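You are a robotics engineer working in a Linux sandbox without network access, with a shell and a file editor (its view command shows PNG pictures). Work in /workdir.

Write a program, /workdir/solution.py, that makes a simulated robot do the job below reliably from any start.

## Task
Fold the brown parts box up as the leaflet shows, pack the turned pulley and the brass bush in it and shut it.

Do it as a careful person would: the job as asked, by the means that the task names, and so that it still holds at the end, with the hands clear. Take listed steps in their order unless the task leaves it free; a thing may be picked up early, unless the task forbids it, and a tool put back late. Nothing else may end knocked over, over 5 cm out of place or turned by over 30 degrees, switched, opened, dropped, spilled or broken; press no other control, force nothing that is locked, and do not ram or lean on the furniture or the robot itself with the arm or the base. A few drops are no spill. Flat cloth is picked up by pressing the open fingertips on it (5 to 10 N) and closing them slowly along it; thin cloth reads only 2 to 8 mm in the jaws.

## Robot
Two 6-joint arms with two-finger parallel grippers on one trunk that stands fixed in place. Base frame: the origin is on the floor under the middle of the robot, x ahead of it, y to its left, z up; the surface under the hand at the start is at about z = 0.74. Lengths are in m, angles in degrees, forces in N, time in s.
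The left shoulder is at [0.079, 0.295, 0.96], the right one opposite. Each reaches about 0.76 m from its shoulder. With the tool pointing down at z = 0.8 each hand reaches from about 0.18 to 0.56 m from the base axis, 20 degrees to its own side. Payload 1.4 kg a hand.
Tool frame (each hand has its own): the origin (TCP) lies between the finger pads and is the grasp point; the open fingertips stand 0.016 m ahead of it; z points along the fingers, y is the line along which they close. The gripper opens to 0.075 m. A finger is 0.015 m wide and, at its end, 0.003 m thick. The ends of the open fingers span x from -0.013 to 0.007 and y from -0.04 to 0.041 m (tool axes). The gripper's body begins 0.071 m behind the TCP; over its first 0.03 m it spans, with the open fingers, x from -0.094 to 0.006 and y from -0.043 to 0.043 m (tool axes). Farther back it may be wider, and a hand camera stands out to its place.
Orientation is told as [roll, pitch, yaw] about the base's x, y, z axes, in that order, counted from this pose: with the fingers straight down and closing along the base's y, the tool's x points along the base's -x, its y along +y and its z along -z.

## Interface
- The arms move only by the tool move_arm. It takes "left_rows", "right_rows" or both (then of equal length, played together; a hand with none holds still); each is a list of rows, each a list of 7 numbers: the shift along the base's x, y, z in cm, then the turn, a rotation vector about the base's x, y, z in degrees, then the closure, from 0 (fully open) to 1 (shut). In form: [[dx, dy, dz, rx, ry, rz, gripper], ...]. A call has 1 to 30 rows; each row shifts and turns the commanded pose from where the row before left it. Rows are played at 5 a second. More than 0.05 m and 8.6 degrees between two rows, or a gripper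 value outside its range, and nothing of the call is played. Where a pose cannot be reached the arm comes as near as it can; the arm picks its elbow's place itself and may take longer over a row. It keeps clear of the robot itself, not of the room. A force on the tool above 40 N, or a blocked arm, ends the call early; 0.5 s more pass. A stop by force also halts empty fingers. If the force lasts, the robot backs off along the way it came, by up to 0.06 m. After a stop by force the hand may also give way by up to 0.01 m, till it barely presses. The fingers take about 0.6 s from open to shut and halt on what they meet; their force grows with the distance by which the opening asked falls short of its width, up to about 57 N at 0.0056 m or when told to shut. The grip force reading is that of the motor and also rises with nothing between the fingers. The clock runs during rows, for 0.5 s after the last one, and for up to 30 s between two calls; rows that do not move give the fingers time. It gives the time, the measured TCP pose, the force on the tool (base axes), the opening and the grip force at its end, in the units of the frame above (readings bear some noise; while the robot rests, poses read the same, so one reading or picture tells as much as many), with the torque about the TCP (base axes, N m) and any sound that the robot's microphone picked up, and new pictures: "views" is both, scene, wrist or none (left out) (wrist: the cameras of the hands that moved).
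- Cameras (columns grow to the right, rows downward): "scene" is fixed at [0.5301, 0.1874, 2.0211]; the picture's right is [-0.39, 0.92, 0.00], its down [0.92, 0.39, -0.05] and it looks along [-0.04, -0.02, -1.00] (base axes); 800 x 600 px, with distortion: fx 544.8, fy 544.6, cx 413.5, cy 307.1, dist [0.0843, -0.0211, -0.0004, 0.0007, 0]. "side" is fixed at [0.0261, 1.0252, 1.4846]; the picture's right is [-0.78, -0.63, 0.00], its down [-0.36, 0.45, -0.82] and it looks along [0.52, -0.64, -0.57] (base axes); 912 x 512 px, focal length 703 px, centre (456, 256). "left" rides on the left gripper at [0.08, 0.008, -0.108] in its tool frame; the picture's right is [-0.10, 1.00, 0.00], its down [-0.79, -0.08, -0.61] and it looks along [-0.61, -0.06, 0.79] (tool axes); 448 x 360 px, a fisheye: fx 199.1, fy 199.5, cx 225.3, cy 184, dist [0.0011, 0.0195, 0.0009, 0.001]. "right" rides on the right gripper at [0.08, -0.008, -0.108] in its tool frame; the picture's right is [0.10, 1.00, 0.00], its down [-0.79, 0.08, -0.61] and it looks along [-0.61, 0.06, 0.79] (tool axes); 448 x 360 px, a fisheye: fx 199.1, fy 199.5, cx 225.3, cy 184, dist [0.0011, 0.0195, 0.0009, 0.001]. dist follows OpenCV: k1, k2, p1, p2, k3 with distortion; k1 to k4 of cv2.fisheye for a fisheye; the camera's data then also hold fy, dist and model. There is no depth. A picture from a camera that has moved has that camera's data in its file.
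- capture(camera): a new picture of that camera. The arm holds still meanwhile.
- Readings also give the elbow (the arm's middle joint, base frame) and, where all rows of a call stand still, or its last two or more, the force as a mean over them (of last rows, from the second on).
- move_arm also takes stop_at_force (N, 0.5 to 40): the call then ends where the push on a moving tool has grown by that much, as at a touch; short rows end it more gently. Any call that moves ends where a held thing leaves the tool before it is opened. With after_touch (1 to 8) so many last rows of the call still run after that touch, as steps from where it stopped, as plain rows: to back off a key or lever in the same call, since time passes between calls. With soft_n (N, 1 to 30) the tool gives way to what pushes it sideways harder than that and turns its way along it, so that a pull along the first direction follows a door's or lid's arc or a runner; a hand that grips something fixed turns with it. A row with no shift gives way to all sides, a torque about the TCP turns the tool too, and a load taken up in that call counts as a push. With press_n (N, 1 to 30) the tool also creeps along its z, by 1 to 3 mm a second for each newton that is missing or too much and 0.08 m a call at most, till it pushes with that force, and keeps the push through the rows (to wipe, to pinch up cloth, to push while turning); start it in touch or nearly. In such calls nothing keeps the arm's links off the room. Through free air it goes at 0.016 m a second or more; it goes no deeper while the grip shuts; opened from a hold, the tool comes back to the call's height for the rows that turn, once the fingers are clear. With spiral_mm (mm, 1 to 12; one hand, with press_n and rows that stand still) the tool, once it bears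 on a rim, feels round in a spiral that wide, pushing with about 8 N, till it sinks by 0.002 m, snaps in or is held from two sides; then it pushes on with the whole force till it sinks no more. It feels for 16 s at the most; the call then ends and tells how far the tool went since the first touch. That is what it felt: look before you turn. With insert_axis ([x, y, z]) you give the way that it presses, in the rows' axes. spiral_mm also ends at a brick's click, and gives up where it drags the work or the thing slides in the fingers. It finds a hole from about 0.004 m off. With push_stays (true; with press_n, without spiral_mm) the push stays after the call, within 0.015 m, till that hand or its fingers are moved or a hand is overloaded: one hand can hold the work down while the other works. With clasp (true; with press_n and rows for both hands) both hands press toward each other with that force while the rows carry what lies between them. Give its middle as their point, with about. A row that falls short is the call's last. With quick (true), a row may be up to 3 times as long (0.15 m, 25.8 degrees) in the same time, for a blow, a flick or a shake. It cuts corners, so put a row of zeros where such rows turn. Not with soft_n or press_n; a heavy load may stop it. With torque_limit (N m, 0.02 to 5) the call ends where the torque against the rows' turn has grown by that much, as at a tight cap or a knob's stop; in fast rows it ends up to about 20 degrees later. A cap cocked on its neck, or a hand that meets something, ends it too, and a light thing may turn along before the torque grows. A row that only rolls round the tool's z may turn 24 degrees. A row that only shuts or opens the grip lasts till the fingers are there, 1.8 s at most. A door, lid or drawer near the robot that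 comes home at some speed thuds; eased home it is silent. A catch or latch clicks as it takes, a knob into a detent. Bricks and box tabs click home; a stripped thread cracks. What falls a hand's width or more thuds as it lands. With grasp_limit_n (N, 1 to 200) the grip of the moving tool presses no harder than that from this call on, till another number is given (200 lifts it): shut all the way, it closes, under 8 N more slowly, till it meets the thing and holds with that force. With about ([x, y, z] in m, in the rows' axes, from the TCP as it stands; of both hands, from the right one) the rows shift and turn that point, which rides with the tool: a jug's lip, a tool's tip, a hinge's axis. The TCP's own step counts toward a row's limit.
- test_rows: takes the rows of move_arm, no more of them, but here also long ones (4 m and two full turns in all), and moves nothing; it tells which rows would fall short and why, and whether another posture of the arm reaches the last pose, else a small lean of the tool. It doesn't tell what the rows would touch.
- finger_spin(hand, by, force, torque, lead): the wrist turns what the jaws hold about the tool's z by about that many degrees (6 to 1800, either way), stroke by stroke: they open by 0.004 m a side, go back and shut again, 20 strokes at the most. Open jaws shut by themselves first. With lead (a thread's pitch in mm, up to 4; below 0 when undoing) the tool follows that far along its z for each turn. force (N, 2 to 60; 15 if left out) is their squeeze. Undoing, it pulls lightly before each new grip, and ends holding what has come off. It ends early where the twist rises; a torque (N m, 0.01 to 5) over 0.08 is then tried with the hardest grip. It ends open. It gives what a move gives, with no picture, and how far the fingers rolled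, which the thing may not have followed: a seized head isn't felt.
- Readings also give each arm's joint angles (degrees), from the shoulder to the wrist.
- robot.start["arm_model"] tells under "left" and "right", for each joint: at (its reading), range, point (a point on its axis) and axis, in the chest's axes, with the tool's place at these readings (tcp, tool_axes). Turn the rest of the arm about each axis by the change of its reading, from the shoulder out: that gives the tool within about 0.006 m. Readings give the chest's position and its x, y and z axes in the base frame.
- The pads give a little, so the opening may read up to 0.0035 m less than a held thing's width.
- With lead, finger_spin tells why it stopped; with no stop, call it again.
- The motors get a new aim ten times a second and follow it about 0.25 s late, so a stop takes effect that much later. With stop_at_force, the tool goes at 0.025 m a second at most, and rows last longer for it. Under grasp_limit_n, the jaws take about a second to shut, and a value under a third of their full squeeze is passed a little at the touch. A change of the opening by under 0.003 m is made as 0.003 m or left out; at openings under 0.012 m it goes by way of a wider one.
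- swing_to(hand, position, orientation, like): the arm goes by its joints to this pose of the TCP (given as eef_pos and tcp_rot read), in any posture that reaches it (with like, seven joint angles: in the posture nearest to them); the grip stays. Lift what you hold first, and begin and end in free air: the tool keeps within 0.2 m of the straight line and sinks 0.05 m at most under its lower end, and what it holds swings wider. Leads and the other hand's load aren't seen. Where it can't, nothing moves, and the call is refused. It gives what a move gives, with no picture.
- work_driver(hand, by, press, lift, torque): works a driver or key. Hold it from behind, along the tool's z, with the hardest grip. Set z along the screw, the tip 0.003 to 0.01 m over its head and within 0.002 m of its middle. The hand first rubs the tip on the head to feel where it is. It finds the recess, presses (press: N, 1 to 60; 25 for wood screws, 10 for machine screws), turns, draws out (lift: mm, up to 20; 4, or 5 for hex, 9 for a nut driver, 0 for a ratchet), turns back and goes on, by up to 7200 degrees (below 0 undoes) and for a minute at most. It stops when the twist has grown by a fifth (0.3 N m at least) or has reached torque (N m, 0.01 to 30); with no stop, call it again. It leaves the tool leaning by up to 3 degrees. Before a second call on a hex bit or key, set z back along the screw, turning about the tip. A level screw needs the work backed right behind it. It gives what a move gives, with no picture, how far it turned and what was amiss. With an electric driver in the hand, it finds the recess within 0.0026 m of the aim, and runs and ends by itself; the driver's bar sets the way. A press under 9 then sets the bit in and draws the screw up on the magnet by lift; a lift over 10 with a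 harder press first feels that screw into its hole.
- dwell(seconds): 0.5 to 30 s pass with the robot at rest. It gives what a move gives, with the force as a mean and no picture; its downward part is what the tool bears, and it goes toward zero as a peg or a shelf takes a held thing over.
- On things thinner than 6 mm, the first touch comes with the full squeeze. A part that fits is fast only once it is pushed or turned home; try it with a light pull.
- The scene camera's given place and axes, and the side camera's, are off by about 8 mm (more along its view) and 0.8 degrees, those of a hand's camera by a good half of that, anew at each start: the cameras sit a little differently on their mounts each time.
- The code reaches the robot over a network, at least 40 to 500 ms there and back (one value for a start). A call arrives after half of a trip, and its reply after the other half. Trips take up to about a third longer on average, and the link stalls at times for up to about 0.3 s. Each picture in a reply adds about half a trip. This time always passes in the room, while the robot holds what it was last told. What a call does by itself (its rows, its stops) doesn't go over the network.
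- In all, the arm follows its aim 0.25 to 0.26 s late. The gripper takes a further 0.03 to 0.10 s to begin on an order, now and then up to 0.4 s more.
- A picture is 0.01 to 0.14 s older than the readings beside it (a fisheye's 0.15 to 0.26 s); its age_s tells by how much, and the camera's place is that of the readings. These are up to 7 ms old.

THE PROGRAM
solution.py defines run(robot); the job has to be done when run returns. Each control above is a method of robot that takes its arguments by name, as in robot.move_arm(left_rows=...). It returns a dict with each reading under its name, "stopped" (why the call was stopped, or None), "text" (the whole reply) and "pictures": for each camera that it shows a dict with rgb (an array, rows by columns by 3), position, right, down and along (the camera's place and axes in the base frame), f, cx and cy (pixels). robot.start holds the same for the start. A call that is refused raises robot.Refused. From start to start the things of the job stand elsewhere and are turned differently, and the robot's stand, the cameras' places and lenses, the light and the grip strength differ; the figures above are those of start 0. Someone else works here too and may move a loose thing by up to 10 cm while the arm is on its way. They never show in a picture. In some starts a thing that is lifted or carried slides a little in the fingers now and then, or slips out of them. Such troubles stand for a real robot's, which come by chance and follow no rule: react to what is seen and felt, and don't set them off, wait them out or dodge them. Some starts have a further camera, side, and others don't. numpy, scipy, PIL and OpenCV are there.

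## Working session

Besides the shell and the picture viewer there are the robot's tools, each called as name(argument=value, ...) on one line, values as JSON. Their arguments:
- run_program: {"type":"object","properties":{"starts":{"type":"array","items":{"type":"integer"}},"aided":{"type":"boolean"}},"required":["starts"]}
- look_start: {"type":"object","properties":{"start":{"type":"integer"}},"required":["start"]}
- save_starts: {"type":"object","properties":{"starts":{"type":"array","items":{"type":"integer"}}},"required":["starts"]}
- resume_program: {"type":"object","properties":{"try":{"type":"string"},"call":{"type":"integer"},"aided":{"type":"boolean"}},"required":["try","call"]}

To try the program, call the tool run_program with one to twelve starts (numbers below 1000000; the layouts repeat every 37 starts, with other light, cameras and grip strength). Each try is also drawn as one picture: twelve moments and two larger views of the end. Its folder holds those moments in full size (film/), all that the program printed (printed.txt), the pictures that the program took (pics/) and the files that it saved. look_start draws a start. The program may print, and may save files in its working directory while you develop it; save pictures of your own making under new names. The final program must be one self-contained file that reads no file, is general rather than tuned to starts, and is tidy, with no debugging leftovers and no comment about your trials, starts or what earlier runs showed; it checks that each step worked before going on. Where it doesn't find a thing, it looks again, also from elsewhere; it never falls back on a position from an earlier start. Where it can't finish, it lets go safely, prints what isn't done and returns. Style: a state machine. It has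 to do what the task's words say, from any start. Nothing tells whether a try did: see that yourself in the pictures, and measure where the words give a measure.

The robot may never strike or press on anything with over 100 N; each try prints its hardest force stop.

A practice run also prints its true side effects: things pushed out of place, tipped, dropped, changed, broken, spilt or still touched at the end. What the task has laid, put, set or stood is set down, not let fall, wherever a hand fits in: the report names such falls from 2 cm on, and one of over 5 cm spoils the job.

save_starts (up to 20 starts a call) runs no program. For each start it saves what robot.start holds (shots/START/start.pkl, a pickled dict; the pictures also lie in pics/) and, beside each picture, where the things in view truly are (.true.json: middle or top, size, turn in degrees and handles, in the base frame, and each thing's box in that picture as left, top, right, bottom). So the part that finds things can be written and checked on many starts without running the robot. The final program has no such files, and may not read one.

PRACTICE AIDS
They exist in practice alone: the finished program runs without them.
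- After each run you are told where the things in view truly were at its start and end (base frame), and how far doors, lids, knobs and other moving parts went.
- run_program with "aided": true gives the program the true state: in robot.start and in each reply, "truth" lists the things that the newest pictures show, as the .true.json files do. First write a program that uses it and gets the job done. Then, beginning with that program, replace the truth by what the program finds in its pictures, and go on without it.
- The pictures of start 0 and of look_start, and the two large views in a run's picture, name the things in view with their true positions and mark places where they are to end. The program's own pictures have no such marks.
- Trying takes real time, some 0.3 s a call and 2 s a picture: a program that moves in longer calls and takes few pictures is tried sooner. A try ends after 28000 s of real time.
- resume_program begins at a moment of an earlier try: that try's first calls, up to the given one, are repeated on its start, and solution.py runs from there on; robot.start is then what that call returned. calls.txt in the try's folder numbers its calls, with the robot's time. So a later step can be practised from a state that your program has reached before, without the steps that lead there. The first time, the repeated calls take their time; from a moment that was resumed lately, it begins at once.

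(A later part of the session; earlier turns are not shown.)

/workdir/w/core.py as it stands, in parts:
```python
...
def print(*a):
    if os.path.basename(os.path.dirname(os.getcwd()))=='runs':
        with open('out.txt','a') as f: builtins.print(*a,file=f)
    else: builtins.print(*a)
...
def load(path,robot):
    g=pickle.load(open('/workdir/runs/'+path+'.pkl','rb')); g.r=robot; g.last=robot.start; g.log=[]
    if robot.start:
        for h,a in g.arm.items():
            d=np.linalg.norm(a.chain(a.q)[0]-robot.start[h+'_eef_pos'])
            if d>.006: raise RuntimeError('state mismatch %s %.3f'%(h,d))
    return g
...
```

```bash
cd /workdir; cat src/d_track.py src/e_rig.py
```

```text
class Tracker:
    """Where the box is and how it is folded. The flat blank also serves to calibrate the arms."""

    LOOSE = np.array([20., 20, 5])
    NEARBY = grid(span(132, 12), span(132, 12), span(30, 5))
    CLOSE = grid(span(8, 4), span(8, 4), span(3, 1.5))
    ANYWHERE = grid(np.arange(200, 640, 20), np.arange(-260, 420, 20), np.arange(-180, 180, 8))

    def __init__(self, arms):
        self.arms, self.place, self.angles = arms, None, dict.fromkeys(NAMES, 0)
        self.spread = np.diag(np.r_[Arm.ERROR_SPREAD, Arm.ERROR_SPREAD, self.LOOSE] ** 2)
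        self.anchor, self.lessons, self.foreign = None, Counter(), .08

    def search(self, views):
        """The likeliest places of the box on the whole table, each turned another way."""
        guess = vec(400, 100, -90) if self.place is None else self.place
        scores = sum(np.maximum(match_places(view, self.ANYWHERE, guess, self.angles), -.2) for view in views)
        places = []
        for place in self.ANYWHERE[np.argsort(-scores)[:2000]]:
            if all(abs(wrap(place[2] - known[2])) > 30 for known in places):
                places.append(place)
        return places[:3]

    def predict(self, arm, place):
        """The hand camera in the box frame, how it changes with the unknowns, and its scatter between views."""
        def camera(x):
            return in_box_frame(place + x[-3:], arm.camera(arm.joints, arm.backlash, arm.errors + x[:-3]))

        count = len(arm.errors)
        first = HANDS.index(arm.hand) * count
        now, H = camera(np.zeros(count + 3)), np.zeros((6, len(self.spread)))
        for column, nudge in zip([*range(first, first + count), -3, -2, -1], .01 * np.eye(count + 3)):
            H[:, column] = camera_change(now, camera(nudge)) / .01
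        joints = H[:, first:first + 6]
        return now, H, joints @ joints.T * .06 ** 2 + np.diag([.3] * 3 + [.05] * 3) ** 2

    def likeliest(self, view, place, guesses):
        """The guess at the hinges whose outline covers the most card and the least table, and its score."""
        scores = [Outline(view, in_box_frame(place, view.camera), {**self.angles, **guess}).support()
                  - 1.5 * sum(abs(angle - self.angles[name]) for name, angle in guess.items()) for guess in guesses]
        return guesses[np.argmax(scores)], max(scores)

    def roughly(self, view, guesses):
        """The likeliest place and guess, sought from the expected hinges and from the expected place."""
        found = []
        for guess in {}, self.likeliest(view, self.place, guesses)[0]:
            place = self.place
            for offsets in self.NEARBY, self.CLOSE:
                scores = match_places(view, place + offsets, place, {**self.angles, **guess})
                place = place + offsets[np.argmax(scores - 1e-4 * distance(offsets, 0))]
            found.append((place, *self.likeliest(view, place, guesses)))
            if not guesses[0]:
                break
        return max(found, key=lambda entry: entry[2])[:2]

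    def locate(self, view, guesses=({},), calibrate=False):
        """Updates the place, and the hinges for which angles are guessed. False if the box doesn't show."""
        arm, (place, guess) = view.arm, self.roughly(view, guesses)
        camera, H, scatter = self.predict(arm, place)
        angles = {**self.angles, **guess}
        spread = H[:, :-3] @ self.spread[:-3, :-3] @ H[:, :-3].T + H[:, -3:] * self.LOOSE ** 2 @ H[:, -3:].T + scatter
        doubts = {**{name: 2 for name, angle in angles.items() if angle > 15}, **dict.fromkeys(guess, 8)}
        fit = fit_edges(view, camera, spread, angles, doubts, (16, 12, 8, 5, 3, 3) if calibrate else (8, 6, 4, 3, 3))
        if fit.matched < 40 or fit.conflict > self.foreign or fit.spill > .15:
            return False
        self.place = place + self.LOOSE ** 2 * (H[:, -3:].T @ np.linalg.solve(spread, fit.change))
        self.angles.update({name: fit.angles[name] for name in guess})
        if not calibrate:
            self.anchor = None
        elif fit.matched > 90:
            self.learn(arm, (camera[0] + fit.change[:3], camera[1] @ rotation(fit.change[3:])), fit.spread[:6, :6])
        return True

    def learn(self, arm, seen, seen_spread):
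        """A Kalman step on both arms' errors and the place where the blank has been lying."""
        for moved in self.anchor is None, True:
            if moved:
                self.anchor = self.place
                self.spread[-3:], self.spread[:, -3:] = 0, 0
                self.spread[-3:, -3:] = np.diag(self.LOOSE ** 2)
            camera, H, scatter = self.predict(arm, self.anchor)
            surprise, S = camera_change(camera, seen), H @ self.spread @ H.T + scatter + seen_spread
            if surprise @ np.linalg.solve(S, surprise) < 45:
                gain = self.spread @ H.T @ np.linalg.inv(S)
                self.spread -= gain @ S @ gain.T
                change = gain @ surprise
                for hand, part in zip(HANDS, np.split(change[:-3], 2)):
                    self.arms[hand].errors += part
                self.place = self.anchor = self.anchor + change[-3:]
                self.lessons[arm.hand] += 1
                return

    def points(self):
        return placed(self.place, card_points(self.angles))


def between(ranges, step=4):
    """Guesses for hinges, from their lowest and highest angles."""
    choices = [range(low, high + 1, step) for low, high in ranges.values()]
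    return [dict(zip(ranges, angles)) for angles in product(*choices)]


def camera_change(before, after):
    return np.r_[after[0] - before[0], turn_of(before[1].T @ after[1])]


# ---------------------------------------------------------------- the parts and the room

Part = namedtuple('Part', 'name height grip width flange bore rings chroma slot')
PARTS = (Part('pulley', 17, 4, 54.5, 54.5, 3, (8, 12), (-.12, .09), vec(-36, 3)),
         Part('bush', 18, 8.5, 37, 46.5, 7, (15, 17), (.17, 1), vec(30, 3)))
PACKING_TILT = 15


def find_part(view, part, middle, reach, allowed):
    """Looks for the part's dark bore in a ring of its metal. Gives its place and how clearly it shows."""
    def metal_at(radius, angle):
        return np.roll(metal, (round(radius * cos(angle) / cell), round(radius * sin(angle) / cell)), (0, 1))

    cell, offsets = 1.5, span(reach + 24, 1.5)
    points = grid(offsets, offsets, [0]) + vec(*middle[:2], part.height)
    colours = sample(view.rgb, view.project(points)).reshape(len(offsets), len(offsets), 3)
    colours = cv2.GaussianBlur(colours, (0, 0), .8)
    light = colours.mean(2)
    metal = light * ((chroma(colours) > part.chroma[0]) & (chroma(colours) < part.chroma[1]))
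    rays = [np.max([metal_at(radius, angle) for radius in part.rings], 0) for angle in range(0, 360, 20)]
    ring = np.percentile(rays, (0, 50), 0).reshape(2, -1)
    bore = cv2.GaussianBlur(light, (0, 0), part.bore / cell / 2).ravel()
    clarity = np.sqrt(np.maximum((ring - bore) / (ring + .1), 0).prod(0))
    clarity *= (abs(points - vec(*middle[:2]))[:, :2].max(1) <= reach) & allowed(points)
    best = np.argmax(clarity)
    darkness = np.maximum(ring[0, best] - light.ravel(), 0) * (norm(points - points[best]) < 2 * part.bore) + 1e-9
    return (darkness @ points / darkness.sum()) * (1, 1, 0), clarity[best]


class Room:
    """A map of the table: how far its top goes and where the leaflet stands."""

    CELL, CORNER, SHAPE, LEAFLET_HEIGHT = 10, np.array([100, -750]), (80, 165), 270

    def __init__(self):
        self.cells = np.c_[grid(*map(np.arange, self.SHAPE)) * self.CELL + self.CORNER, np.zeros(np.prod(self.SHAPE))]
        self.inside, self.apart = np.full(self.SHAPE, 100.), np.full(self.SHAPE, 500.)

    def draw(self, views, box_place):
        def disc(mm):
            return cv2.getStructuringElement(cv2.MORPH_ELLIPSE, (mm // self.CELL,) * 2)

        bare, paper = np.zeros((2,) + self.SHAPE, np.uint8)
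        for view in views:
            colours = sample(view.rgb, view.project(self.cells[:, None] + grid(span(3, 3), span(3, 3), [0])))
            light, green = colours.mean(2), colours[..., 1] / (colours.sum(2) + .01) - 1 / 3
            grey = (abs(chroma(colours).mean(1)) < .03) & (abs(green.mean(1)) < .015) & (np.ptp(light, axis=1) < .2)
            grey &= (light.mean(1) > .62) & (light.mean(1) < 1.3)
            bare += cv2.morphologyEx(grey.reshape(self.SHAPE).astype(np.uint8), cv2.MORPH_OPEN, disc(50))
            paper |= ((light.max(1) > 1.05) & (chroma(colours).min(1) < .1) & ~grey).reshape(self.SHAPE)
        card = on_blank(BLANK, (self.cells - vec(*box_place[:2])) @ about_z(box_place[2])).reshape(self.SHAPE) >= 0
        pieces = ndimage.label(bare | cv2.dilate(card.astype(np.uint8), disc(90)))[0]
        sightings = bare * (pieces == np.bincount(pieces[card]).argmax()) + 2 * card
        top = cv2.fillConvexPoly(np.zeros(self.SHAPE, np.uint8), cv2.convexHull(np.argwhere(sightings)[:, ::-1]), 1)
        self.inside = ndimage.distance_transform_edt(np.pad(top, 1))[1:-1, 1:-1] * self.CELL
        hidden = cv2.morphologyEx((sightings < 2) & cv2.dilate(paper, disc(70)), cv2.MORPH_OPEN, disc(70))
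        pieces, count = ndimage.label(hidden & top)
        sizes = ndimage.sum(paper, pieces, range(1, count + 1))
        if count and max(sizes) * self.CELL ** 2 > 80 * 80:
            self.apart = ndimage.distance_transform_edt(pieces != 1 + np.argmax(sizes)) * self.CELL

    def lookup(self, cells, points):
        index = np.rint((points[..., :2] - self.CORNER) / self.CELL).astype(int)
        return cells[np.clip(index[..., 0], 0, self.SHAPE[0] - 1), np.clip(index[..., 1], 0, self.SHAPE[1] - 1)]

    def on_table(self, points):
        """How far points are from the table's edges."""
        return self.lookup(self.inside, points)

    def from_leaflet(self, points):
        """How far points are from the leaflet, which leans away from the robot."""
        above = np.maximum(points[..., 2] - self.LEAFLET_HEIGHT, 0)
        return np.hypot(self.lookup(self.apart, points - .2 * (points[..., 2] - above)[..., None] * X), above)

    def gap(self, balls):
        return (self.from_leaflet(balls) - RADII).min(-1)


# ---------------------------------------------------------------- moving

def raised(pose, height, **changes):
    return pose._replace(at=pose.at + height * Z, force=NO_FORCE, **changes)


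def shifted(pose, *shift):
    return pose._replace(at=pose.at + shift)


def azimuth(arm, at):
    return atan2(at[..., 1] - arm.root[1], at[..., 0] - arm.root[0])


def outward(arm, at, tilt=0, spin=0, lean=0, opening=None):
    """A world pose in which the hand faces away from its shoulder, or is spun or leant from there."""
    heading = azimuth(arm, at)
    ahead, aside = about_z(heading).T[:2]
    turn = rotation(cross(ahead, Z) * tilt) @ pointing(heading + spin, lean, aside)
    return Pose(at, turn, opening)


class Rig:
    """Plays the moves of both arms and finds free ways for them."""

    def __init__(self, robot, room):
        self.robot, self.room = robot, room
        self.arms = {hand: Arm(hand, robot.start) for hand in HANDS}
        self.carrying, self.heard, self.slack = False, '', set()
        self.clutter = np.empty((0, 3))

    def take(self, reply):
        for arm in self.arms.values():
            arm.read(reply)
        self.heard += ''.join(line for line in reply['text'].splitlines() if line.startswith('heard'))
        if reply.get('stopped'):
            self.slack = set(HANDS)
            for arm in self.arms.values():
                arm.forget_command()
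        return reply

    def play(self, hand, steps, rest=0, resumes=4, **options):
        """Sends steps as rows. A hand whose command a stop has reset takes up its last aim again."""
        arm, steps = self.arms[hand], steps + steps[-1:] * rest
        hands, self.slack = self.slack | {hand}, set()
        rows, origins = {name: [] for name in hands}, []
        for number, step in enumerate(steps):
            moves = {name: self.arms[name].row(step if name == hand else self.arms[name].aim) for name in hands}
            parts = int(max(max(norm(move[:3]) / 4.9, norm(move[3:]) / 8.5) for move in moves.values())) + 1
            origins += [number] * parts
            for name, move in moves.items():
                grip = float(np.clip(1 - self.arms[name].aim.opening / FULL_OPENING, 0, 1))
                rows[name] += [[*map(float, move / parts), grip]] * parts
        for first in range(0, len(origins), 30):
            chunk = {name + '_rows': rows[name][first:first + 30] for name in hands}
            reply = self.take(self.robot.move_arm(**chunk, views='none', **options))
            if reply['stopped']:
                nearest = min(origins[first:first + 30], key=lambda number: norm(steps[number].joints - arm.joints))
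                arm.aim = steps[nearest]
                if 'held thing' in reply['stopped'] and self.carrying:
                    raise Setback('the part slipped out of the fingers')
                if 'held thing' not in reply['stopped'] or not resumes:
                    raise Setback(reply['stopped'])
                return self.play(hand, steps[nearest:], 0, resumes - 1, **options)
            if 'out of reach' in reply['text']:
                self.resync(hand)
                raise NoWay(f'the {hand} arm fell short')

    def resync(self, hand):
        """Makes the robot's command and this program's record of it agree again, if need be a little farther out."""
        arm = self.arms[hand]
        for shift in (0, 0, 0), (15, 0, 5), (30, 0, 20), (0, 0, 40):
            position, R = arm.reading[0] + shift, arm.reading[1]
            S = R @ DOWN
            angles = atan2(S[2, 1], S[2, 2]), atan2(-S[2, 0], np.hypot(*S[:2, 0])), atan2(S[1, 0], S[0, 0])
            arm.command, arm.heading_on = (position, R), np.zeros(6)
            arm.aim = arm.aim._replace(joints=arm.solve(position, R, arm.joints, arm.chain)[0], force=NO_FORCE)
            with suppress(self.robot.Refused):
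                return self.take(self.robot.swing_to(hand=hand, position=((position + TABLE_TOP) / 1e3).tolist(),
                                                     orientation=list(map(float, angles))))
        arm.aim = arm.aim._replace(joints=arm.joints)
        arm.forget_command()

    def move(self, hand, poses, rest=0, **options):
        self.play(hand, self.arms[hand].steps(poses), rest, **options)

    def wait(self, seconds):
        self.take(self.robot.dwell(seconds=seconds))

    def picture(self, camera):
        return self.robot.capture(camera=camera)['pictures'][camera]

    def margin(self, hand, tcp, R):
        """How many mm TCP poses are from the arm's limits, the trunk and the leaflet; and the balls round the arm."""
        _, balls, margin = self.arms[hand].posture(tcp, R)
        return np.minimum(margin, self.room.gap(balls) - 10), balls

    def margin_of(self, hand, pose):
        return self.margin(hand, pose.at - pose.turn @ pose.point, pose.turn)[0]

    def partner_balls(self, hand):
        partner = self.arms[other(hand)]
        return partner.unfold(*partner.command)[1]

    def apart(self, hand, pose):
        balls = self.margin(hand, pose.at - pose.turn @ pose.point, pose.turn)[1]
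        return gap_between(balls, self.partner_balls(hand))

    def clearance(self, hand, way):
        """The least distance to the other arm, the room and the clutter at each of these joint angles."""
        tcp, R = map(np.array, zip(*(self.arms[hand].true(joints)[:2] for joints in way)))
        margin, balls = self.margin(hand, tcp, R)
        apart = gap_between(balls, self.partner_balls(hand)) - 10
        tips = np.stack([tcp + R @ (TIP + (0, y, 0)) for y in (-38, 0, 38)], 1)
        lowest = np.concatenate([tips, balls[:, 1:9], balls[:, 10:12]], 1)
        floor = lowest[..., 2].min(1) - 10
        if len(self.clutter):
            floor = np.minimum(floor, norm(lowest[:, :, None] - self.clutter).min((1, 2)) - 15)
        return np.minimum(np.minimum(margin + 10, apart), floor)

    def fly(self, hand, pose, rest=0):
        """Goes to a world pose in free air: up, across by the joints, and down."""
        arm = self.arms[hand]
        start, end = arm.aim.joints, arm.joints_for(pose)
        enough = min(25, *self.clearance(hand, [start, end]) - 4)
        best = -np.inf, None
        for vias in self.detours(arm, arm.aimed(pose.point), pose, start, end):
            stops = [start, *vias, end]
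            way = [a + (b - a) * part for a, b in zip(stops, stops[1:]) if abs(b - a).max() > .01
                   for part in np.linspace(0, 1, int(abs(b - a).max() / 6) + 2)[1:]] or [end]
            best = max(best, (self.clearance(hand, way).min(), way), key=lambda entry: entry[0])
            if best[0] >= enough:
                break
        if best[0] < min(enough, 5):
            raise NoWay(f'the {hand} hand finds no free way')
        openings = [arm.aim.opening] * (len(best[1]) // 3) + [arm.aim.opening if pose.opening is None else pose.opening]
        self.play(hand, [Step(joints, openings[min(k, len(openings) - 1)], NO_FORCE, pose.point)
                         for k, joints in enumerate(best[1])], rest)

    def detours(self, arm, here, there, start, end):
        """Lists of joint angles to pass on the way, the shortest first."""
        def joints(pose, near=None):
            margin = arm.posture(pose.at - pose.turn @ pose.point, pose.turn)[2]
            return [arm.joints_for(pose, near)] if margin > 0 else []

        yield []
        spin = np.eye(6)[5] * (end[5] - start[5])
        for height in 110, 170, 240, 310:
            up, down = (joints(raised(pose, max(0, height - pose.at[2])), near) or [near]
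                        for pose, near in ((here, start), (there, end)))
            yield from (up + down, up + [up[0] + spin] + down, up + [down[0] - spin] + down)
            for x, share in product((270, 340), (.5, 1, 0)):
                at = vec(x, here.at[1] + share * (there.at[1] - here.at[1]), height + 30)
                yield up + joints(outward(arm, at, 10)) + down

    def park(self, hand):
        """Takes a hand to its own side, as far from the work as the leaflet allows."""
        def merit(pose):
            away = norm((self.clutter - pose.at)[:, :2]).min(initial=200)
            return min(self.margin_of(hand, pose), 40) + .15 * away - .05 * pose.at[2] - .02 * abs(pose.at[1])

        side = 1 if hand == 'left' else -1
        self.fly(hand, max((outward(self.arms[hand], vec(x, side * y, z), opening=0) for z in (170, 290)
                            for x, y in ((290, 300), (250, 350), (240, 420), (200, 490))), key=merit))
```

```bash
cd /workdir; cat src/a_base.py; sed -n 1,211p src/b_arm.py
```

```text
"""Fold the brown parts box, pack the pulley and the bush in it and shut it.

Lengths are in mm, angles in degrees and forces in N. "World" is the robot's base frame with z counted from the
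table top. The box frame lies in the middle of the box's bottom: X across it, Y toward the lid, Z up.
"""
from collections import Counter, namedtuple
from contextlib import suppress
from copy import copy
from itertools import product

import cv2
import numpy as np
from scipy import ndimage
from scipy.spatial import cKDTree

HANDS = ('left', 'right')
TABLE_TOP = np.array([0, 0, 740.])
X, Y, Z = np.eye(3)


class Setback(Exception):
    """A step did not work out and may be tried again."""


class NoWay(Setback):
    """A hand cannot get to a pose."""


# ---------------------------------------------------------------- geometry

def vec(x, y, z=0.):
    return np.array([x, y, z], float)


def sin(degrees):
    return np.sin(np.radians(degrees))


def cos(degrees):
    return np.cos(np.radians(degrees))


def atan2(y, x):
    return np.degrees(np.arctan2(y, x))


def wrap(degrees):
    return (degrees + 180) % 360 - 180


def norm(v):
    return np.sqrt(np.sum(np.square(v), -1))


def dot(a, b):
    return np.sum(a * b, -1)


def cross(a, b):
    return a[..., [1, 2, 0]] * b[..., [2, 0, 1]] - a[..., [2, 0, 1]] * b[..., [1, 2, 0]]


def rotation(turn):
    """The matrix of a rotation vector."""
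    return cv2.Rodrigues(np.radians(turn))[0]


def turn_of(R):
    """The rotation vector of a matrix."""
    w = vec(R[2, 1] - R[1, 2], R[0, 2] - R[2, 0], R[1, 0] - R[0, 1]) / 2
    size = norm(w)
    if size < 1e-3:
        return np.degrees(w if np.trace(R) > 0 else cv2.Rodrigues(R)[0].ravel())
    return w / size * atan2(size, (np.trace(R) - 1) / 2)


def about_z(yaw):
    c, s = cos(yaw), sin(yaw)
    return np.stack([c, -s, 0 * c, s, c, 0 * c, 0 * c, 0 * c, 0 * c + 1], -1).reshape(np.shape(yaw) + (3, 3))


def nearest_rotation(M):
    u, _, v = np.linalg.svd(np.array(M, float))
    return u @ v


def placed(places, points):
    """Where points (n, 3) of the box frame are when the box is at places (..., 3), each x, y and yaw."""
    places = np.asarray(places)
    return points @ about_z(places[..., 2]).swapaxes(-1, -2) + (places * (1, 1, 0))[..., None, :]


def distance(places, goal):
    """How far places are from a goal, with a degree counted as 2.5 mm."""
    offset = places - goal
    return np.hypot(norm(offset[..., :2]), 2.5 * wrap(offset[..., 2]))


def way_between(start, end, count):
    return start + np.linspace(0, 1, count)[:, None] * vec(*(end - start)[:2], wrap(end[2] - start[2]))


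def grid(*axes):
    return np.stack(np.meshgrid(*axes, indexing='ij'), -1).reshape(-1, len(axes)).astype(float)


def span(half, step):
    return np.arange(-half, half + step / 2, step)


def sweep(start, end, step):
    """Even values from start to end that lie no more than a step apart."""
    return np.linspace(start, end, int(abs(end - start) / step) + 2)


def other(hand):
    return HANDS[hand == 'left']


# ---------------------------------------------------------------- the box

CARD = 3.
Panel = namedtuple('Panel', 'parent hinge out outline')


def die_cut():
    """The panels of the flat blank: parent, middle of the hinge, direction away from it and outline."""
    def whole(half):
        return half + [(-x, y) for x, y in half[::-1]]

    panels = {
        'bottom': (None, (0, 0), (0, 1), whole([(91.5, -61.5), (91.5, 61.5)])),
        'front wall': ('bottom', (0, -61.5), (0, -1), whole([(93, -61.5), (93, -119.6)])),
        'wall top': ('front wall', (0, -119.6), (0, -1), whole([(89, -119.6), (89, -126.4)])),
        'inner wall': ('wall top', (0, -126.4), (0, -1), whole([
            (88.7, -126.4), (86, -183.6), (68, -183.6), (66, -187), (35, -187), (33, -183.6)])),
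        'back wall': ('bottom', (0, 61.5), (0, 1), whole([(93, 61.5), (93, 119.6)])),
        'lid': ('back wall', (0, 119.6), (0, 1), whole([(87, 119.6), (87, 232.5)])),
        'flap': ('lid', (0, 232.5), (0, 1), whole([(82, 232.5), (70.5, 282.5)]))}
    ear = np.array([(94.7, 58.3), (147.7, 58.3), (147.7, 99.5), (137.6, 118.5), (94.7, 118.5)])
    side = np.array([(91.5, -58.3), (149.7, -58.3), (149.7, 58.3), (91.5, 58.3)])
    wing = np.array([(87, 125.2), (97.4, 128.1), (108.8, 135.7), (121, 151.3), (131.1, 169.4), (136.8, 183.5),
                     (136.8, 207), (87, 226.2)])
    for name, sx in zip(HANDS, (-1, 1)):
        panels[name + ' side'] = 'bottom', (91.5 * sx, 0), (sx, 0), side * (sx, 1)
        panels[name + ' wing'] = 'lid', (87 * sx, 191), (sx, 0), wing * (sx, 1)
        for end, sy in ('front', -1), ('back', 1):
            panels[f'{name} {end} ear'] = name + ' side', (121 * sx, 58.3 * sy), (0, sy), ear * (sx, sy)
    return {name: Panel(parent, vec(*hinge, CARD / 2), vec(*out), np.array(outline, float))
            for name, (parent, hinge, out, outline) in panels.items()}


PANELS = die_cut()
NAMES = list(PANELS)
BLANK_CORNER = np.array([-200, -240])
BLANK_MIDDLE = vec(0, 45)


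def draw_blank():
    """A map of the flat blank with 1 mm cells that holds each panel's number, or -1."""
    cells = np.full((580, 400), -1, np.int32)
    for number, panel in enumerate(PANELS.values()):
        cv2.fillPoly(cells, [np.rint(panel.outline - BLANK_CORNER).astype(np.int32)], number)
    return cells


BLANK = draw_blank()


def on_blank(cells, points):
    """What a map of the flat blank holds at these points."""
    column, row = np.moveaxis(np.rint(points[..., :2] - BLANK_CORNER).astype(int), -1, 0)
    return cells[np.clip(row, 0, len(cells) - 1), np.clip(column, 0, cells.shape[1] - 1)]


def panel_frame(name, angles):
    """The rotation and shift that take a panel from the flat blank to its folded place."""
    R, shift = np.eye(3), np.zeros(3)
    while name != 'bottom':
        panel = PANELS[name]
        if angles.get(name):
            fold = rotation(cross(panel.out, Z) * angles[name])
            R, shift = fold @ R, fold @ (shift - panel.hinge) + panel.hinge
        name = panel.parent
    return R, shift


def folded(name, points, angles):
    """Where points of a panel, given on the flat blank, are with the hinges at these angles."""
    R, shift = panel_frame(name, angles)
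    return np.asarray(points, float) @ R.T + shift


def card_points(angles, step=20):
    """Points spread over the whole card."""
    flat = grid(np.linspace(-146, 146, 300 // step + 1), np.linspace(-182, 280, 470 // step + 1), [CARD / 2])
    owner = on_blank(BLANK, flat)
    return np.vstack([folded(name, flat[owner == number], angles) for number, name in enumerate(NAMES)])


def springs_back_to(held):
    """The angle at which a crease stays after it was held at a larger one."""
    return max(0., .65 * (held - 11.4))


# ---------------------------------------------------------------- the arms

DOWN = np.diag([-1., 1, -1])
FULL_OPENING = 75.2
TIP = vec(-2, 0, 16)
NO_FORCE = np.zeros(3)

# A waypoint: the tool's `point` goes to `at` in steps of `step` and exerts `force` there.
Pose = namedtuple('Pose', 'at turn opening force step point', defaults=(None, NO_FORCE, 30, TIP))
Step = namedtuple('Step', 'joints opening force point')

# Balls (x, y, z, radius) round the hand's outermost parts in the tool frame, then the radii of those round the arm.
HAND_BALLS = np.array([
    (-2, 0, 8, 6), (-37, 10, -43, 5), (-37, -10, -43, 5), (2, 68, -54, 4), (2, -68, -54, 4), (-95, 58, -61, 5),
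    (-95, -58, -61, 5), (-66, 68, -56, 3), (-66, -68, -56, 3), (-49, 0, -157, 34), (96, 0, -118, 7),
    (33, 0, -120, 7), (-35, 0, -198, 39), (-95, 0, -104, 7)], float)
RADII = np.r_[HAND_BALLS[:, 3], 33, 36, 50, 38, 36, 83]
TRUNK_FRONT, TRUNK_TOP = 158, 149


def pointing(heading, lean=0, toward=X, tilt=0):
    """Fingers down, the camera behind them as seen along `heading`; then they are swung by `lean` toward a
    direction and by `tilt` toward the heading."""
    ahead = vec(cos(heading), sin(heading))
    return rotation(cross(ahead, Z) * tilt) @ rotation(cross(toward, Z) * lean) @ about_z(heading) @ DOWN


def pad_point(turn, toward, opening):
    """The lowest corner of the pad of the finger that lies in that direction, in the tool frame."""
    return TIP + vec(5 * np.clip(-turn[2, 0] / .1, 0, 1), np.sign(turn[:, 1] @ toward) * opening / 2)


def in_world(place, pose):
    R = about_z(place[2])
    return pose._replace(at=R @ pose.at + vec(*place[:2]), turn=R @ pose.turn, force=R @ pose.force)


def stated_camera(picture):
    axes = nearest_rotation([picture[axis] for axis in ('right', 'down', 'along')]).T
    return np.array(picture['position']) * 1e3 - TABLE_TOP, axes


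class Arm:
    """One arm: its kinematics with calibrated errors, and what it was last told."""

    # Joint offsets 6, sag 3, backlash 6, camera turn 3 and shift 3, mount tilt 2 and shift 3, link lengths 2.
    ERROR_SPREAD = np.r_[1, 1, 1, 2, 2, 2, .1, .15, .6, [.1] * 6, [.45] * 3, 2, 2, 4, .6, .6, 2, 2, 2, 1.5, 1.5]
    USUAL_ERRORS = np.r_[[0] * 6, .03, 0, .4, -.15, -.05, -.03, -.06, -.1, -.08, [0] * 13]
    STIFFNESS = np.radians([80e3, 80e3, 80e3, 10e3, 10e3, 10e3])
    FRICTION_LAG = np.array([.35, 1.2, .8, .75, .75, .62])
    DROOP = np.array([.1, .15, .1, 0, 0, .1])
    JOINTS = [0, 1, 3, 4, 5, 6]
    SHOULDER, UPPER_ARM, FOREARM, WRIST, WRIST_IN_TOOL = 20, 264, 252, 74, vec(-44, 0, -167)

    def __init__(self, hand, start):
        model = start['arm_model'][hand]
        chest = np.array(start['chest position']) * 1e3 - TABLE_TOP
        self.hand = hand
        self.zero = np.array(model['at'])[self.JOINTS]
        self.low, self.high = np.array(model['range'])[self.JOINTS].T
        self.points = np.array(model['point'])[self.JOINTS] * 1e3 + chest
        self.axes = np.array(model['axis'])[self.JOINTS]
        self.axes /= norm(self.axes)[:, None]
        self.tcp = np.array(model['tcp']) * 1e3 + chest, nearest_rotation(np.transpose(model['tool_axes']))
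        self.root = vec(*self.points[0, :2], self.points[1, 2])
        self.zero_angles = self.unfold(*self.tcp)[0]
        self.signs = np.sign([self.unfold(*self.chain(self.zero + nudge)[:2])[0] @ nudge - self.zero_angles @ nudge
                              for nudge in np.eye(6)])
        self.errors = self.USUAL_ERRORS.copy()
        self.joints, self.backlash = self.zero.copy(), np.zeros(6)
        self.read(start)
        self.aim = Step(self.joints, FULL_OPENING, NO_FORCE, TIP)
        self.forget_command()
        (eye, axes), (position, R) = stated_camera(start['pictures'][hand]), self.reading
        self.mount, self.table_colours = (R.T @ (eye - position), R.T @ axes), []

    def chain(self, joints):
        """Nominal TCP position and orientation, with the joints' axes and points."""
        R, shift, axes, points = np.eye(3), np.zeros(3), np.empty((6, 3)), np.empty((6, 3))
        for i in range(6):
            axes[i], points[i] = R @ self.axes[i], R @ self.points[i] + shift
            R = R @ rotation(self.axes[i] * (joints[i] - self.zero[i]))
            shift = points[i] - R @ self.points[i]
        return R @ self.tcp[0] + shift, R @ self.tcp[1], axes, points

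    def true(self, joints, backlash=0, errors=None):
        """The same with the calibrated errors."""
        errors = self.errors if errors is None else errors
        _, R, axes, points = self.chain(joints)
        centres = np.array([points[1:3].mean(0), points[2:4].mean(0), points[4], points[5] + 20 * R[:, 2]])
        weights = np.array([11.8, 9.8, 4.4, 10.8])
        bend = errors[:6] + errors[9:15] * backlash
        for i in 1, 2, 3:
            bend[i] += errors[5 + i] * axes[i] @ cross(Z, weights[i - 1:] @ (centres[i - 1:] - points[i])) / 1e3
        tcp, R, axes, points = self.chain(joints + bend)
        tcp = tcp + errors[26:] / (self.UPPER_ARM, self.FOREARM) @ np.diff(points[1:4], axis=0)
        tilt = rotation(vec(*errors[21:23]))
        return tilt @ (tcp - points[0]) + points[0] + errors[23:26], tilt @ R, axes, points

    def camera(self, joints, backlash, errors=None):
        errors = self.errors if errors is None else errors
        tcp, R = self.true(joints, backlash, errors)[:2]
        return tcp + R @ (self.mount[0] + errors[18:21]), R @ self.mount[1] @ rotation(errors[15:18])

    def solve(self, tcp, R, joints, model, rounds=40):
        """Joint angles near the given ones for a TCP pose, and by how much they miss it."""
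        for _ in range(rounds):
            now, R_now, axes, points = model(joints)
            miss = np.r_[tcp - now, 200 * np.radians(turn_of(R @ R_now.T))]
            if norm(miss) < .03:
                break
            J = np.hstack([cross(axes, now - points), 200 * axes]).T
            change = np.degrees(J.T @ np.linalg.solve(J @ J.T + 20 * np.eye(6), miss))
            joints = np.clip(joints + change * min(1, 23 / abs(change).max()), self.low + 1.2, self.high - 1.2)
        return joints, norm(miss)

    def unfold(self, tcp, R):
        """Closed-form posture for TCP poses (..., 3): its angles, the balls round the arm and the reach to spare."""
        along = R[..., 2]
        wrist = tcp + R @ self.WRIST_IN_TOOL
        azimuth = atan2(wrist[..., 1] - self.root[1], wrist[..., 0] - self.root[0])
        outward, sideways = about_z(azimuth)[..., 0], about_z(azimuth)[..., 1]
        pitch = atan2(dot(along, outward), -along[..., 2])
        forward = outward * cos(pitch)[..., None] + Z * sin(pitch)[..., None]
        link = cross(forward, -sideways)
        knuckle, shoulder = wrist - self.WRIST * link, self.root + self.SHOULDER * outward
        line = knuckle - shoulder
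        a, b, c = self.UPPER_ARM, self.FOREARM, np.clip(norm(line), 30, self.UPPER_ARM + self.FOREARM - .1)
        slope = atan2(line[..., 2], dot(line, outward))
        upper = slope + np.degrees(np.arccos((a * a + c * c - b * b) / (2 * a * c)))
        lower = slope - np.degrees(np.arccos((b * b + c * c - a * a) / (2 * b * c)))
        angles = np.stack([azimuth, upper, upper - lower, lower - pitch,
                           atan2(dot(along, sideways), dot(along, link)),
                           atan2(dot(R[..., 1], forward), -dot(R[..., 0], forward))], -1)
        forearm = outward * cos(lower)[..., None] + Z * sin(lower)[..., None]
        arm = [*(knuckle + down * link + ahead * forward for down, ahead in ((87, 66), (55, 63), (2, 3))),
               *(knuckle - back * forearm + up * cross(forearm, sideways)
                 for back, up in ((51, 19), (105, 29), (229, 42)))]
        hand = tcp[..., None, :] + HAND_BALLS[:, :3] @ R.swapaxes(-1, -2)
        return angles, np.concatenate([hand, np.stack(arm, -2)], -2), a + b - norm(line)

    def posture(self, tcp, R):
        """Joint angles for TCP poses, the balls round the arm, and how many mm it is from its limits and the trunk."""
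        angles, balls, spare = self.unfold(tcp, R)
        joints = self.zero + self.signs * (angles - self.zero_angles) - self.errors[:6]
        slack = np.minimum(joints - self.low, self.high - joints).min(-1)
        trunk = np.hypot(np.maximum(balls[..., 0] - TRUNK_FRONT, 0), np.maximum(balls[..., 2] - TRUNK_TOP, 0))
        trunk += np.minimum(np.maximum(balls[..., 0] - TRUNK_FRONT, balls[..., 2] - TRUNK_TOP), 0)
        return joints, balls, np.minimum(np.minimum(spare, 3 * (slack - 2)), (trunk - RADII).min(-1) - 6)

    def joints_for(self, pose, near=None):
        tcp = pose.at - pose.turn @ pose.point
        near = np.clip(self.posture(tcp, pose.turn)[0], self.low, self.high) if near is None else near
        joints, miss = self.solve(tcp, pose.turn, near, self.true)
        if miss > 6:
            raise NoWay(f'the {self.hand} hand cannot reach {np.rint(pose.at)}')
        return joints

    def read(self, reply):
        roll, pitch, yaw = reply[self.hand + '_tcp_rot']
        self.reading = (np.array(reply[self.hand + '_eef_pos']) * 1e3 - TABLE_TOP,
                        rotation(Z * yaw) @ rotation(Y * pitch) @ rotation(X * roll) @ DOWN)
        joints = np.array(reply[self.hand + '_joint angles'])[self.JOINTS]
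        finer = self.solve(*self.reading, joints, self.chain, 5)[0]
        joints = finer if abs(finer - joints).max() < 1.2 else joints
        self.backlash = np.clip(self.backlash + (joints - self.joints) / .25, -1, 1)
        self.joints, self.opening = joints, reply[self.hand + '_opening'] * 1e3

    def forget_command(self):
        """The robot counts the next rows from where the arm is."""
        self.command, self.heading_on = self.reading, np.zeros(6)

    def measured(self, point=TIP):
        tcp, R = self.true(self.joints, self.backlash)[:2]
        return Pose(tcp + R @ point, R, self.opening, point=point)

    def aimed(self, point=TIP):
        tcp, R = self.true(self.aim.joints)[:2]
        return Pose(tcp + R @ point, R, self.aim.opening, point=point)

    def steps(self, poses, last=None):
        """Straight moves through world poses, cut into steps of one row each."""
        last, steps = last or self.aim, []
        for pose in poses:
            tcp, R = self.true(last.joints)[:2]
            at, turn, force, opening = tcp + R @ pose.point, turn_of(pose.turn @ R.T), last.force, pose.opening
            needed = norm(pose.at - at) / pose.step, norm(turn) / 7.5, norm(pose.force - force) / 4
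            count = np.ceil(max(*needed, 1) - .01)
            for part in np.arange(1, count + 1) / count:
                between = pose._replace(at=at + (pose.at - at) * part, turn=rotation(turn * part) @ R)
                last = Step(self.joints_for(between, last.joints), last.opening if opening is None else opening,
                            force + (pose.force - force) * part, pose.point)
                steps.append(last)
        return steps

    def row(self, step):
        """The shift (cm) and turn for a step; the command leads it by what friction and the force take."""
        self.heading_on = np.clip(self.heading_on + (step.joints - self.aim.joints) / .1, -1, 1)
        self.aim = step
        tcp, R, axes, points = self.chain(step.joints)
        torque = cross(axes, tcp + R @ step.point - points) @ step.force
        lead = self.heading_on * self.FRICTION_LAG - self.DROOP + torque / self.STIFFNESS
        before, self.command = self.command, self.chain(step.joints + lead)[:2]
        return np.r_[(self.command[0] - before[0]) / 10, turn_of(self.command[1] @ before[1].T)]


def gap_between(balls, other_balls):
    """The least distance between two arms."""
    return (norm(balls[..., :, None, :] - other_balls[..., None, :, :]) - RADII[:, None] - RADII).min((-1, -2))
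```

```bash
cd /workdir; cat w/leafmap.py w/leaf.py w/dry2.py w/dryall; cat w/sm; python3 -c "
import json; d=json.load(open('w/leaflets.json')); print(len(d)); 
for k,v in list(d.items())[:40]: print(k,v)"
```

```text
import sys,pickle,glob,os,json; sys.path.insert(0,'/workdir/w')
import dbg,prog
from prog import *
L={int(k):v for k,v in json.load(open('w/leaflets.json')).items()}
ims=[]
for d in sys.argv[1:]:
    d='runs/'+d; k=int(d.split('start')[1])%37
    c=[l.split()[0] for l in open(d+'/out.txt') if '===== clear' in l][0]; job=pickle.load(open(d+'/s_%s.pkl'%c,'rb'))[0]
    room=Room(); room.draw([v.refresh() for v in job.views],job.box.place)
    im=np.zeros(room.SHAPE+(3,),np.uint8); im[room.inside>0]=110; im[room.apart==0]=(60,60,220)
    im=cv2.resize(im,None,fx=4,fy=4,interpolation=cv2.INTER_NEAREST)
    px=lambda P: np.rint(((P[:,:2]-room.CORNER)/10+.5)[:,::-1]*4).astype(np.int32)
    if k in L: cv2.polylines(im,[px(placed(np.array(L[k]),np.array([(-210,-96.5,0),(210,-96.5,0),(210,96.5,0),(-210,96.5,0)])))],True,(0,255,0))
    for p in px(placed(job.box.place,RIM)): cv2.circle(im,tuple(map(int,p)),1,(0,160,255),-1)
    im=im[::-1,::-1][:,:420].copy(); cv2.putText(im,d[5:],(5,15),0,.5,(255,255,255)); ims.append(im)
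while len(ims)%3: ims.append(0*ims[0])
cv2.imwrite('/tmp/m.png',np.vstack([np.hstack(ims[k:k+3]) for k in range(0,len(ims),3)]))
import sys,pickle,glob; sys.path.insert(0,'/workdir/w')
import dbg,prog
for d in sys.argv[1:]:
    last=None; out=[]
    for p in sorted(glob.glob(d+'/v*.pkl')):
        t=(pickle.load(open(p,'rb')).get('truth') or {}).get('leaflet')
        if t:
            now=(*[round(v*1e3) for v in t['centre']],t['yaw'])
            if now!=last: out.append((prev if last else '',p[-8:-4],now)); last=now
            prev=p[-8:-4]
    if len(out)!=1: print(d,out)
"""dry run of the program with an ideal fake robot and no vision"""
import sys,pickle,time,traceback; sys.path.insert(0,'/workdir/w')
import prog,geo,numpy as np
from prog import *
class Fake:
    class Refused(Exception): pass
    def __init__(s,i):
        s.start=pickle.load(open(f'/workdir/shots/{i}/start.pkl','rb')); s.t=0; s.n=0; s.pics=0; s.mingap=(999,''); s.job=None; s.cmd={}; s.low={}; s.openings={h:75 for h in HANDS}
    def reply(s,**k):
        r=dict(s.start,stopped=None,text='heard: click, click',time=s.t); s.n+=1
        for h,a in s.job.arms.items():
            p,R=a.chain(a.aim.joints)[:2]; R=R@DOWN
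            r[h+'_eef_pos']=(p+TABLE_TOP)/1e3; r[h+'_tcp_rot']=[atan2(R[2,1],R[2,2]),atan2(-R[2,0],np.hypot(*R[:2,0])),atan2(R[1,0],R[0,0])]
            j=np.zeros(7); j[a.JOINTS]=a.aim.joints; r[h+'_joint angles']=j
            o=a.aim.opening
            if o<2:
                o=2; tip=a.aimed().at
                for f in traceback.walk_stack(None):
                    if f[0].f_code.co_name in('pick','set_down'): o=f[0].f_locals['part'].width
            r[h+'_opening']=o/1e3
        return r
    def move_arm(s,left_rows=None,right_rows=None,**k):
        for rows in left_rows,right_rows:
            if rows is not None:
                rows=np.array(rows); assert 1<=len(rows)<=30 and norm(rows[:,:3]).max()<5 and norm(rows[:,3:6]).max()<8.6 and 0<=rows[:,6].min() and rows[:,6].max()<=1
                n=len(rows)
        B=[]
        for h,rows in ('left',left_rows),('right',right_rows):
            a=s.job.arms[h]; p,R=s.cmd.setdefault(h,a.reading); L=[]
            for row in np.array(rows if rows is not None else [[0.]*7]):
                p,R=p+row[:3]*10,rotation(row[3:6])@R; L.append((p,R))
            s.cmd[h]=p,R; B.append(a.unfold(*map(np.array,zip(*L)))[1])
            if rows is not None:
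                e,a.errors=a.errors,0*a.errors; m=a.posture(*map(np.array,zip(*L)))[2].min(); a.errors=e; lf=s.job.room.gap(B[-1]).min()
                for v,kind in (m,'body'),(lf-5,'leaflet'):
                    if v<-3:
                        w=' '.join([f[0].f_code.co_name+':%d'%f[1] for f in traceback.walk_stack(None) if 'prog' in f[0].f_code.co_filename and f[0].f_code.co_name not in('play','move','go','run','enter','<genexpr>','fly')][:2])
                        s.low[h[0],kind,w]=min(round(v),s.low.get((h[0],kind,w),0))
        g=gap_between(*B).min()
        where=[f[0].f_code.co_name+':%d'%f[1] for f in traceback.walk_stack(None) if 'prog' in f[0].f_code.co_filename and f[0].f_code.co_name not in('play','move','go','run','enter','<genexpr>')][:3]
        if g<s.mingap[0]: s.mingap=(round(g),where)
        if g<22 and 'g' in sys.argv:
            G=norm(B[0][:,:,None]-B[1][:,None])-RADII[:,None]-RADII; print('   gap %.0f'%g,[int(k) for k in np.unravel_index(G.argmin(),G.shape)],len(G),where)
        s.t+=n/5+.9; return s.reply()
    def dwell(s,seconds): s.t+=seconds; return s.reply()
    def capture(s,camera): s.t+=.6; s.pics+=1; return s.reply()
    def swing_to(s,**k): return s.reply()
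def main(i,verbose=False,real=None):
    T=geo.things(i); b=T['brown parts box']; true=np.r_[np.array(b['centre'][:2])*1e3,b['yaw']]
    parts={k:np.array(T[n]['centre'])*(1e3,1e3,0) for k,n in (('pulley','turned pulley'),('bush','brass bush'))}
    r=Fake(i); job=r.job=Job(r); V=[View(r.start['pictures'][k]) for k in ('scene','left','right')]
    draw=job.room.draw; job.room.draw=lambda views,place: draw(V*2,true)
    if real:
        c=[l.split()[0] for l in open(real+'/out.txt') if '===== clear' in l][0]; old=pickle.load(open(real+'/s_%s.pkl'%c,'rb'))[0]
        old.room.draw([v.refresh() for v in old.views],old.box.place); job.room.inside,job.room.apart=old.room.inside,old.room.apart; job.room.draw=lambda *a:None; true=old.box.place
        for h in HANDS: job.arms[h].errors=old.arms[h].errors
    job.view=lambda hand: (r.capture(hand),(lambda v:(setattr(v,'arm',job.arms[hand]),v)[1])(copy(V[1])))[1]
    job.box.search=lambda views:[true]
    def locate(view,guesses=({},),calibrate=False):
        job.box.lessons[view.arm.hand]+=1
        for n in guesses[0]: job.box.angles.setdefault(n,0)
        return True
    job.box.locate=locate
    job.spot_part=lambda view,part,*a,**k: parts[part.name]
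    sd=job.set_down
    def set_down(part,start,end,*a): sd(part,start,end,*a); parts[part.name]=end.at*(1,1,0); info.append('set %s %s'%(part.name[0],np.rint(end.at[:2])))
    job.set_down=set_down; info=[]; cnt=Counter()
    for n in 'push_blank','carry_box':
        def w(*a,f=getattr(job,n),n=n): cnt[n]+=1; f(*a); verbose and print(n,np.rint(job.box.place))
        setattr(job,n,w)
    en=job.enter
    def enter(state):
        if verbose: print(state,round(r.t),r.n,r.mingap); r.mingap=(999,'')
        try: return en(state)
        except Setback as e:
            info.append('SETBACK %s %s @%s'%(state,e,' '.join('%s:%d'%(f.name,f.lineno) for f in traceback.extract_tb(e.__traceback__) if 'prog' in f.filename))); return 'done'
    job.enter=enter; t=time.time()
    import io,contextlib
    with contextlib.redirect_stdout(sys.stdout if verbose else io.StringIO()): job.run()
    bad=[x.replace('enter:','').replace('SETBACK ','') for x in info if 'SETBACK' in x]
    if r.low: print(i,'LOW',*['%s %s %s %d;'%(*k,v) for k,v in r.low.items()],flush=True)
    if verbose or bad or r.mingap[0]<10 or cnt['push_blank']>6: print(i,np.rint(true),*cnt.values(),'t%d'%r.t,r.mingap if r.mingap[0]<10 else '',*(info if verbose else bad),flush=True)
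    if verbose and job.planner: print({k:(np.rint(v),job.planner.shortfall(k,v[None])) for k,v in job.planner.places.items()})
    return job
if __name__=='__main__':
    ids=[int(a) for a in sys.argv[1:] if a.isdigit()]
    reals=[a.split('_') for a in sys.argv[1:] if '_' in a]
    for r_,s in reals: main(int(s)%37,'v' in sys.argv,'/workdir/runs/%03d_start%s'%(int(r_),s))
    for i in ids or (() if reals else range(37)): main(i,'v' in sys.argv)
#!/bin/bash
cd /workdir; (python3 w/dry2.py $(seq 0 2 36) > /tmp/d1 2>&1 & python3 w/dry2.py $(seq 1 2 35) > /tmp/d2 2>&1; wait; sort -n /tmp/d1 /tmp/d2 | sed -E "s/'//g; s/ +/ /g" | cut -c1-230 | head -${1:-14})
#!/usr/bin/env python3
"""summary of the last n runs: setbacks, failed looks, stops"""
import sys,glob,re
n=int(sys.argv[1]) if len(sys.argv)>1 else 1
for d in sorted(glob.glob('/workdir/runs/*'))[-n:]:
    try: L=open(d+'/out.txt').read().splitlines()
    except OSError: print(d,'no log'); continue
    st=[l.split()[-1] for l in L if '=====' in l]
    cnt=lambda k:sum(k in l for l in L)
    print(d[14:],'last',st[-1] if st else '-','push',cnt(' push_blank '),'carry',cnt(' carry_box '),'seat',sum('seat_tabs' in l and 'TRUE' not in l for l in L),'FAIL',cnt(' FAIL '),' '.join(L[-1].split()[:2]),L[-1][L[-1].find('real'):])
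    state=''
    for k,l in enumerate(L):
        if '=====' in l: state=l.split()[-1]
        if re.search('SETBACK|STOPPED|CRASH|REFUSED|thud|out of reach',l) and not (state=='roll' and 'held thing' in l):
            print('   ',l.split()[0],state,re.sub(r'enter:\d+ ','',' '.join(l.split()[2:]).replace('; the commanded pose is now the measured one',''))[:170], '>'+' '.join(L[k+1].split()[4:])[:70] if 'SETBACK' in l and k+1<len(L) and 'TRUE' in L[k+1] else '')
30
35 [628.0, 592.0, -94.0]
32 [598.0, 380.0, -85.0]
29 [524.0, 401.0, -104.0]
21 [718.0, 593.0, -91.0]
18 [701.0, 481.0, -84.0]
15 [580.0, 574.0, -102.0]
12 [701.0, 555.0, -97.0]
3 [674.0, 495.0, -90.0]
2 [676.0, 612.0, -89.0]
36 [755.0, 485.0, -92.0]
33 [694.0, 599.0, -99.0]
30 [655.0, 449.0, -79.0]
28 [672.0, 637.0, -92.0]
27 [593.0, 540.0, -74.0]
25 [725.0, 558.0, -97.0]
23 [744.0, 441.0, -86.0]
20 [707.0, 488.0, -99.0]
17 [652.0, 522.0, -108.0]
16 [726.0, 414.0, -89.0]
11 [820.0, 455.0, -88.0]
8 [729.0, 530.0, -88.0]
7 [688.0, 537.0, -95.0]
4 [630.0, 581.0, -97.0]
34 [281.0, 675.0, -47.0]
22 [730.0, 467.0, -94.0]
14 [194.0, 751.0, -41.0]
24 [524.0, 603.0, -104.0]
31 [705.0, 495.0, -96.0]
5 [626.0, 488.0, -104.0]
1 [646.0, 473.0, -85.0]
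```

```bash
cd /workdir; ls runs | tail -20; python3 w/leafmap.py 112_start3732 112_start3729 108_start30 112_start3712 112_start3718 108_start23 && echo ok
```

```text
108_start36
108_start39
109_start25
110_start25
111_start3725
111_start3728
112_start3700
112_start3703
112_start3706
112_start3709
112_start3712
112_start3715
112_start3718
112_start3721
112_start3726
112_start3729
112_start3732
112_start3735
113_start3729
114_start3712
ok
```

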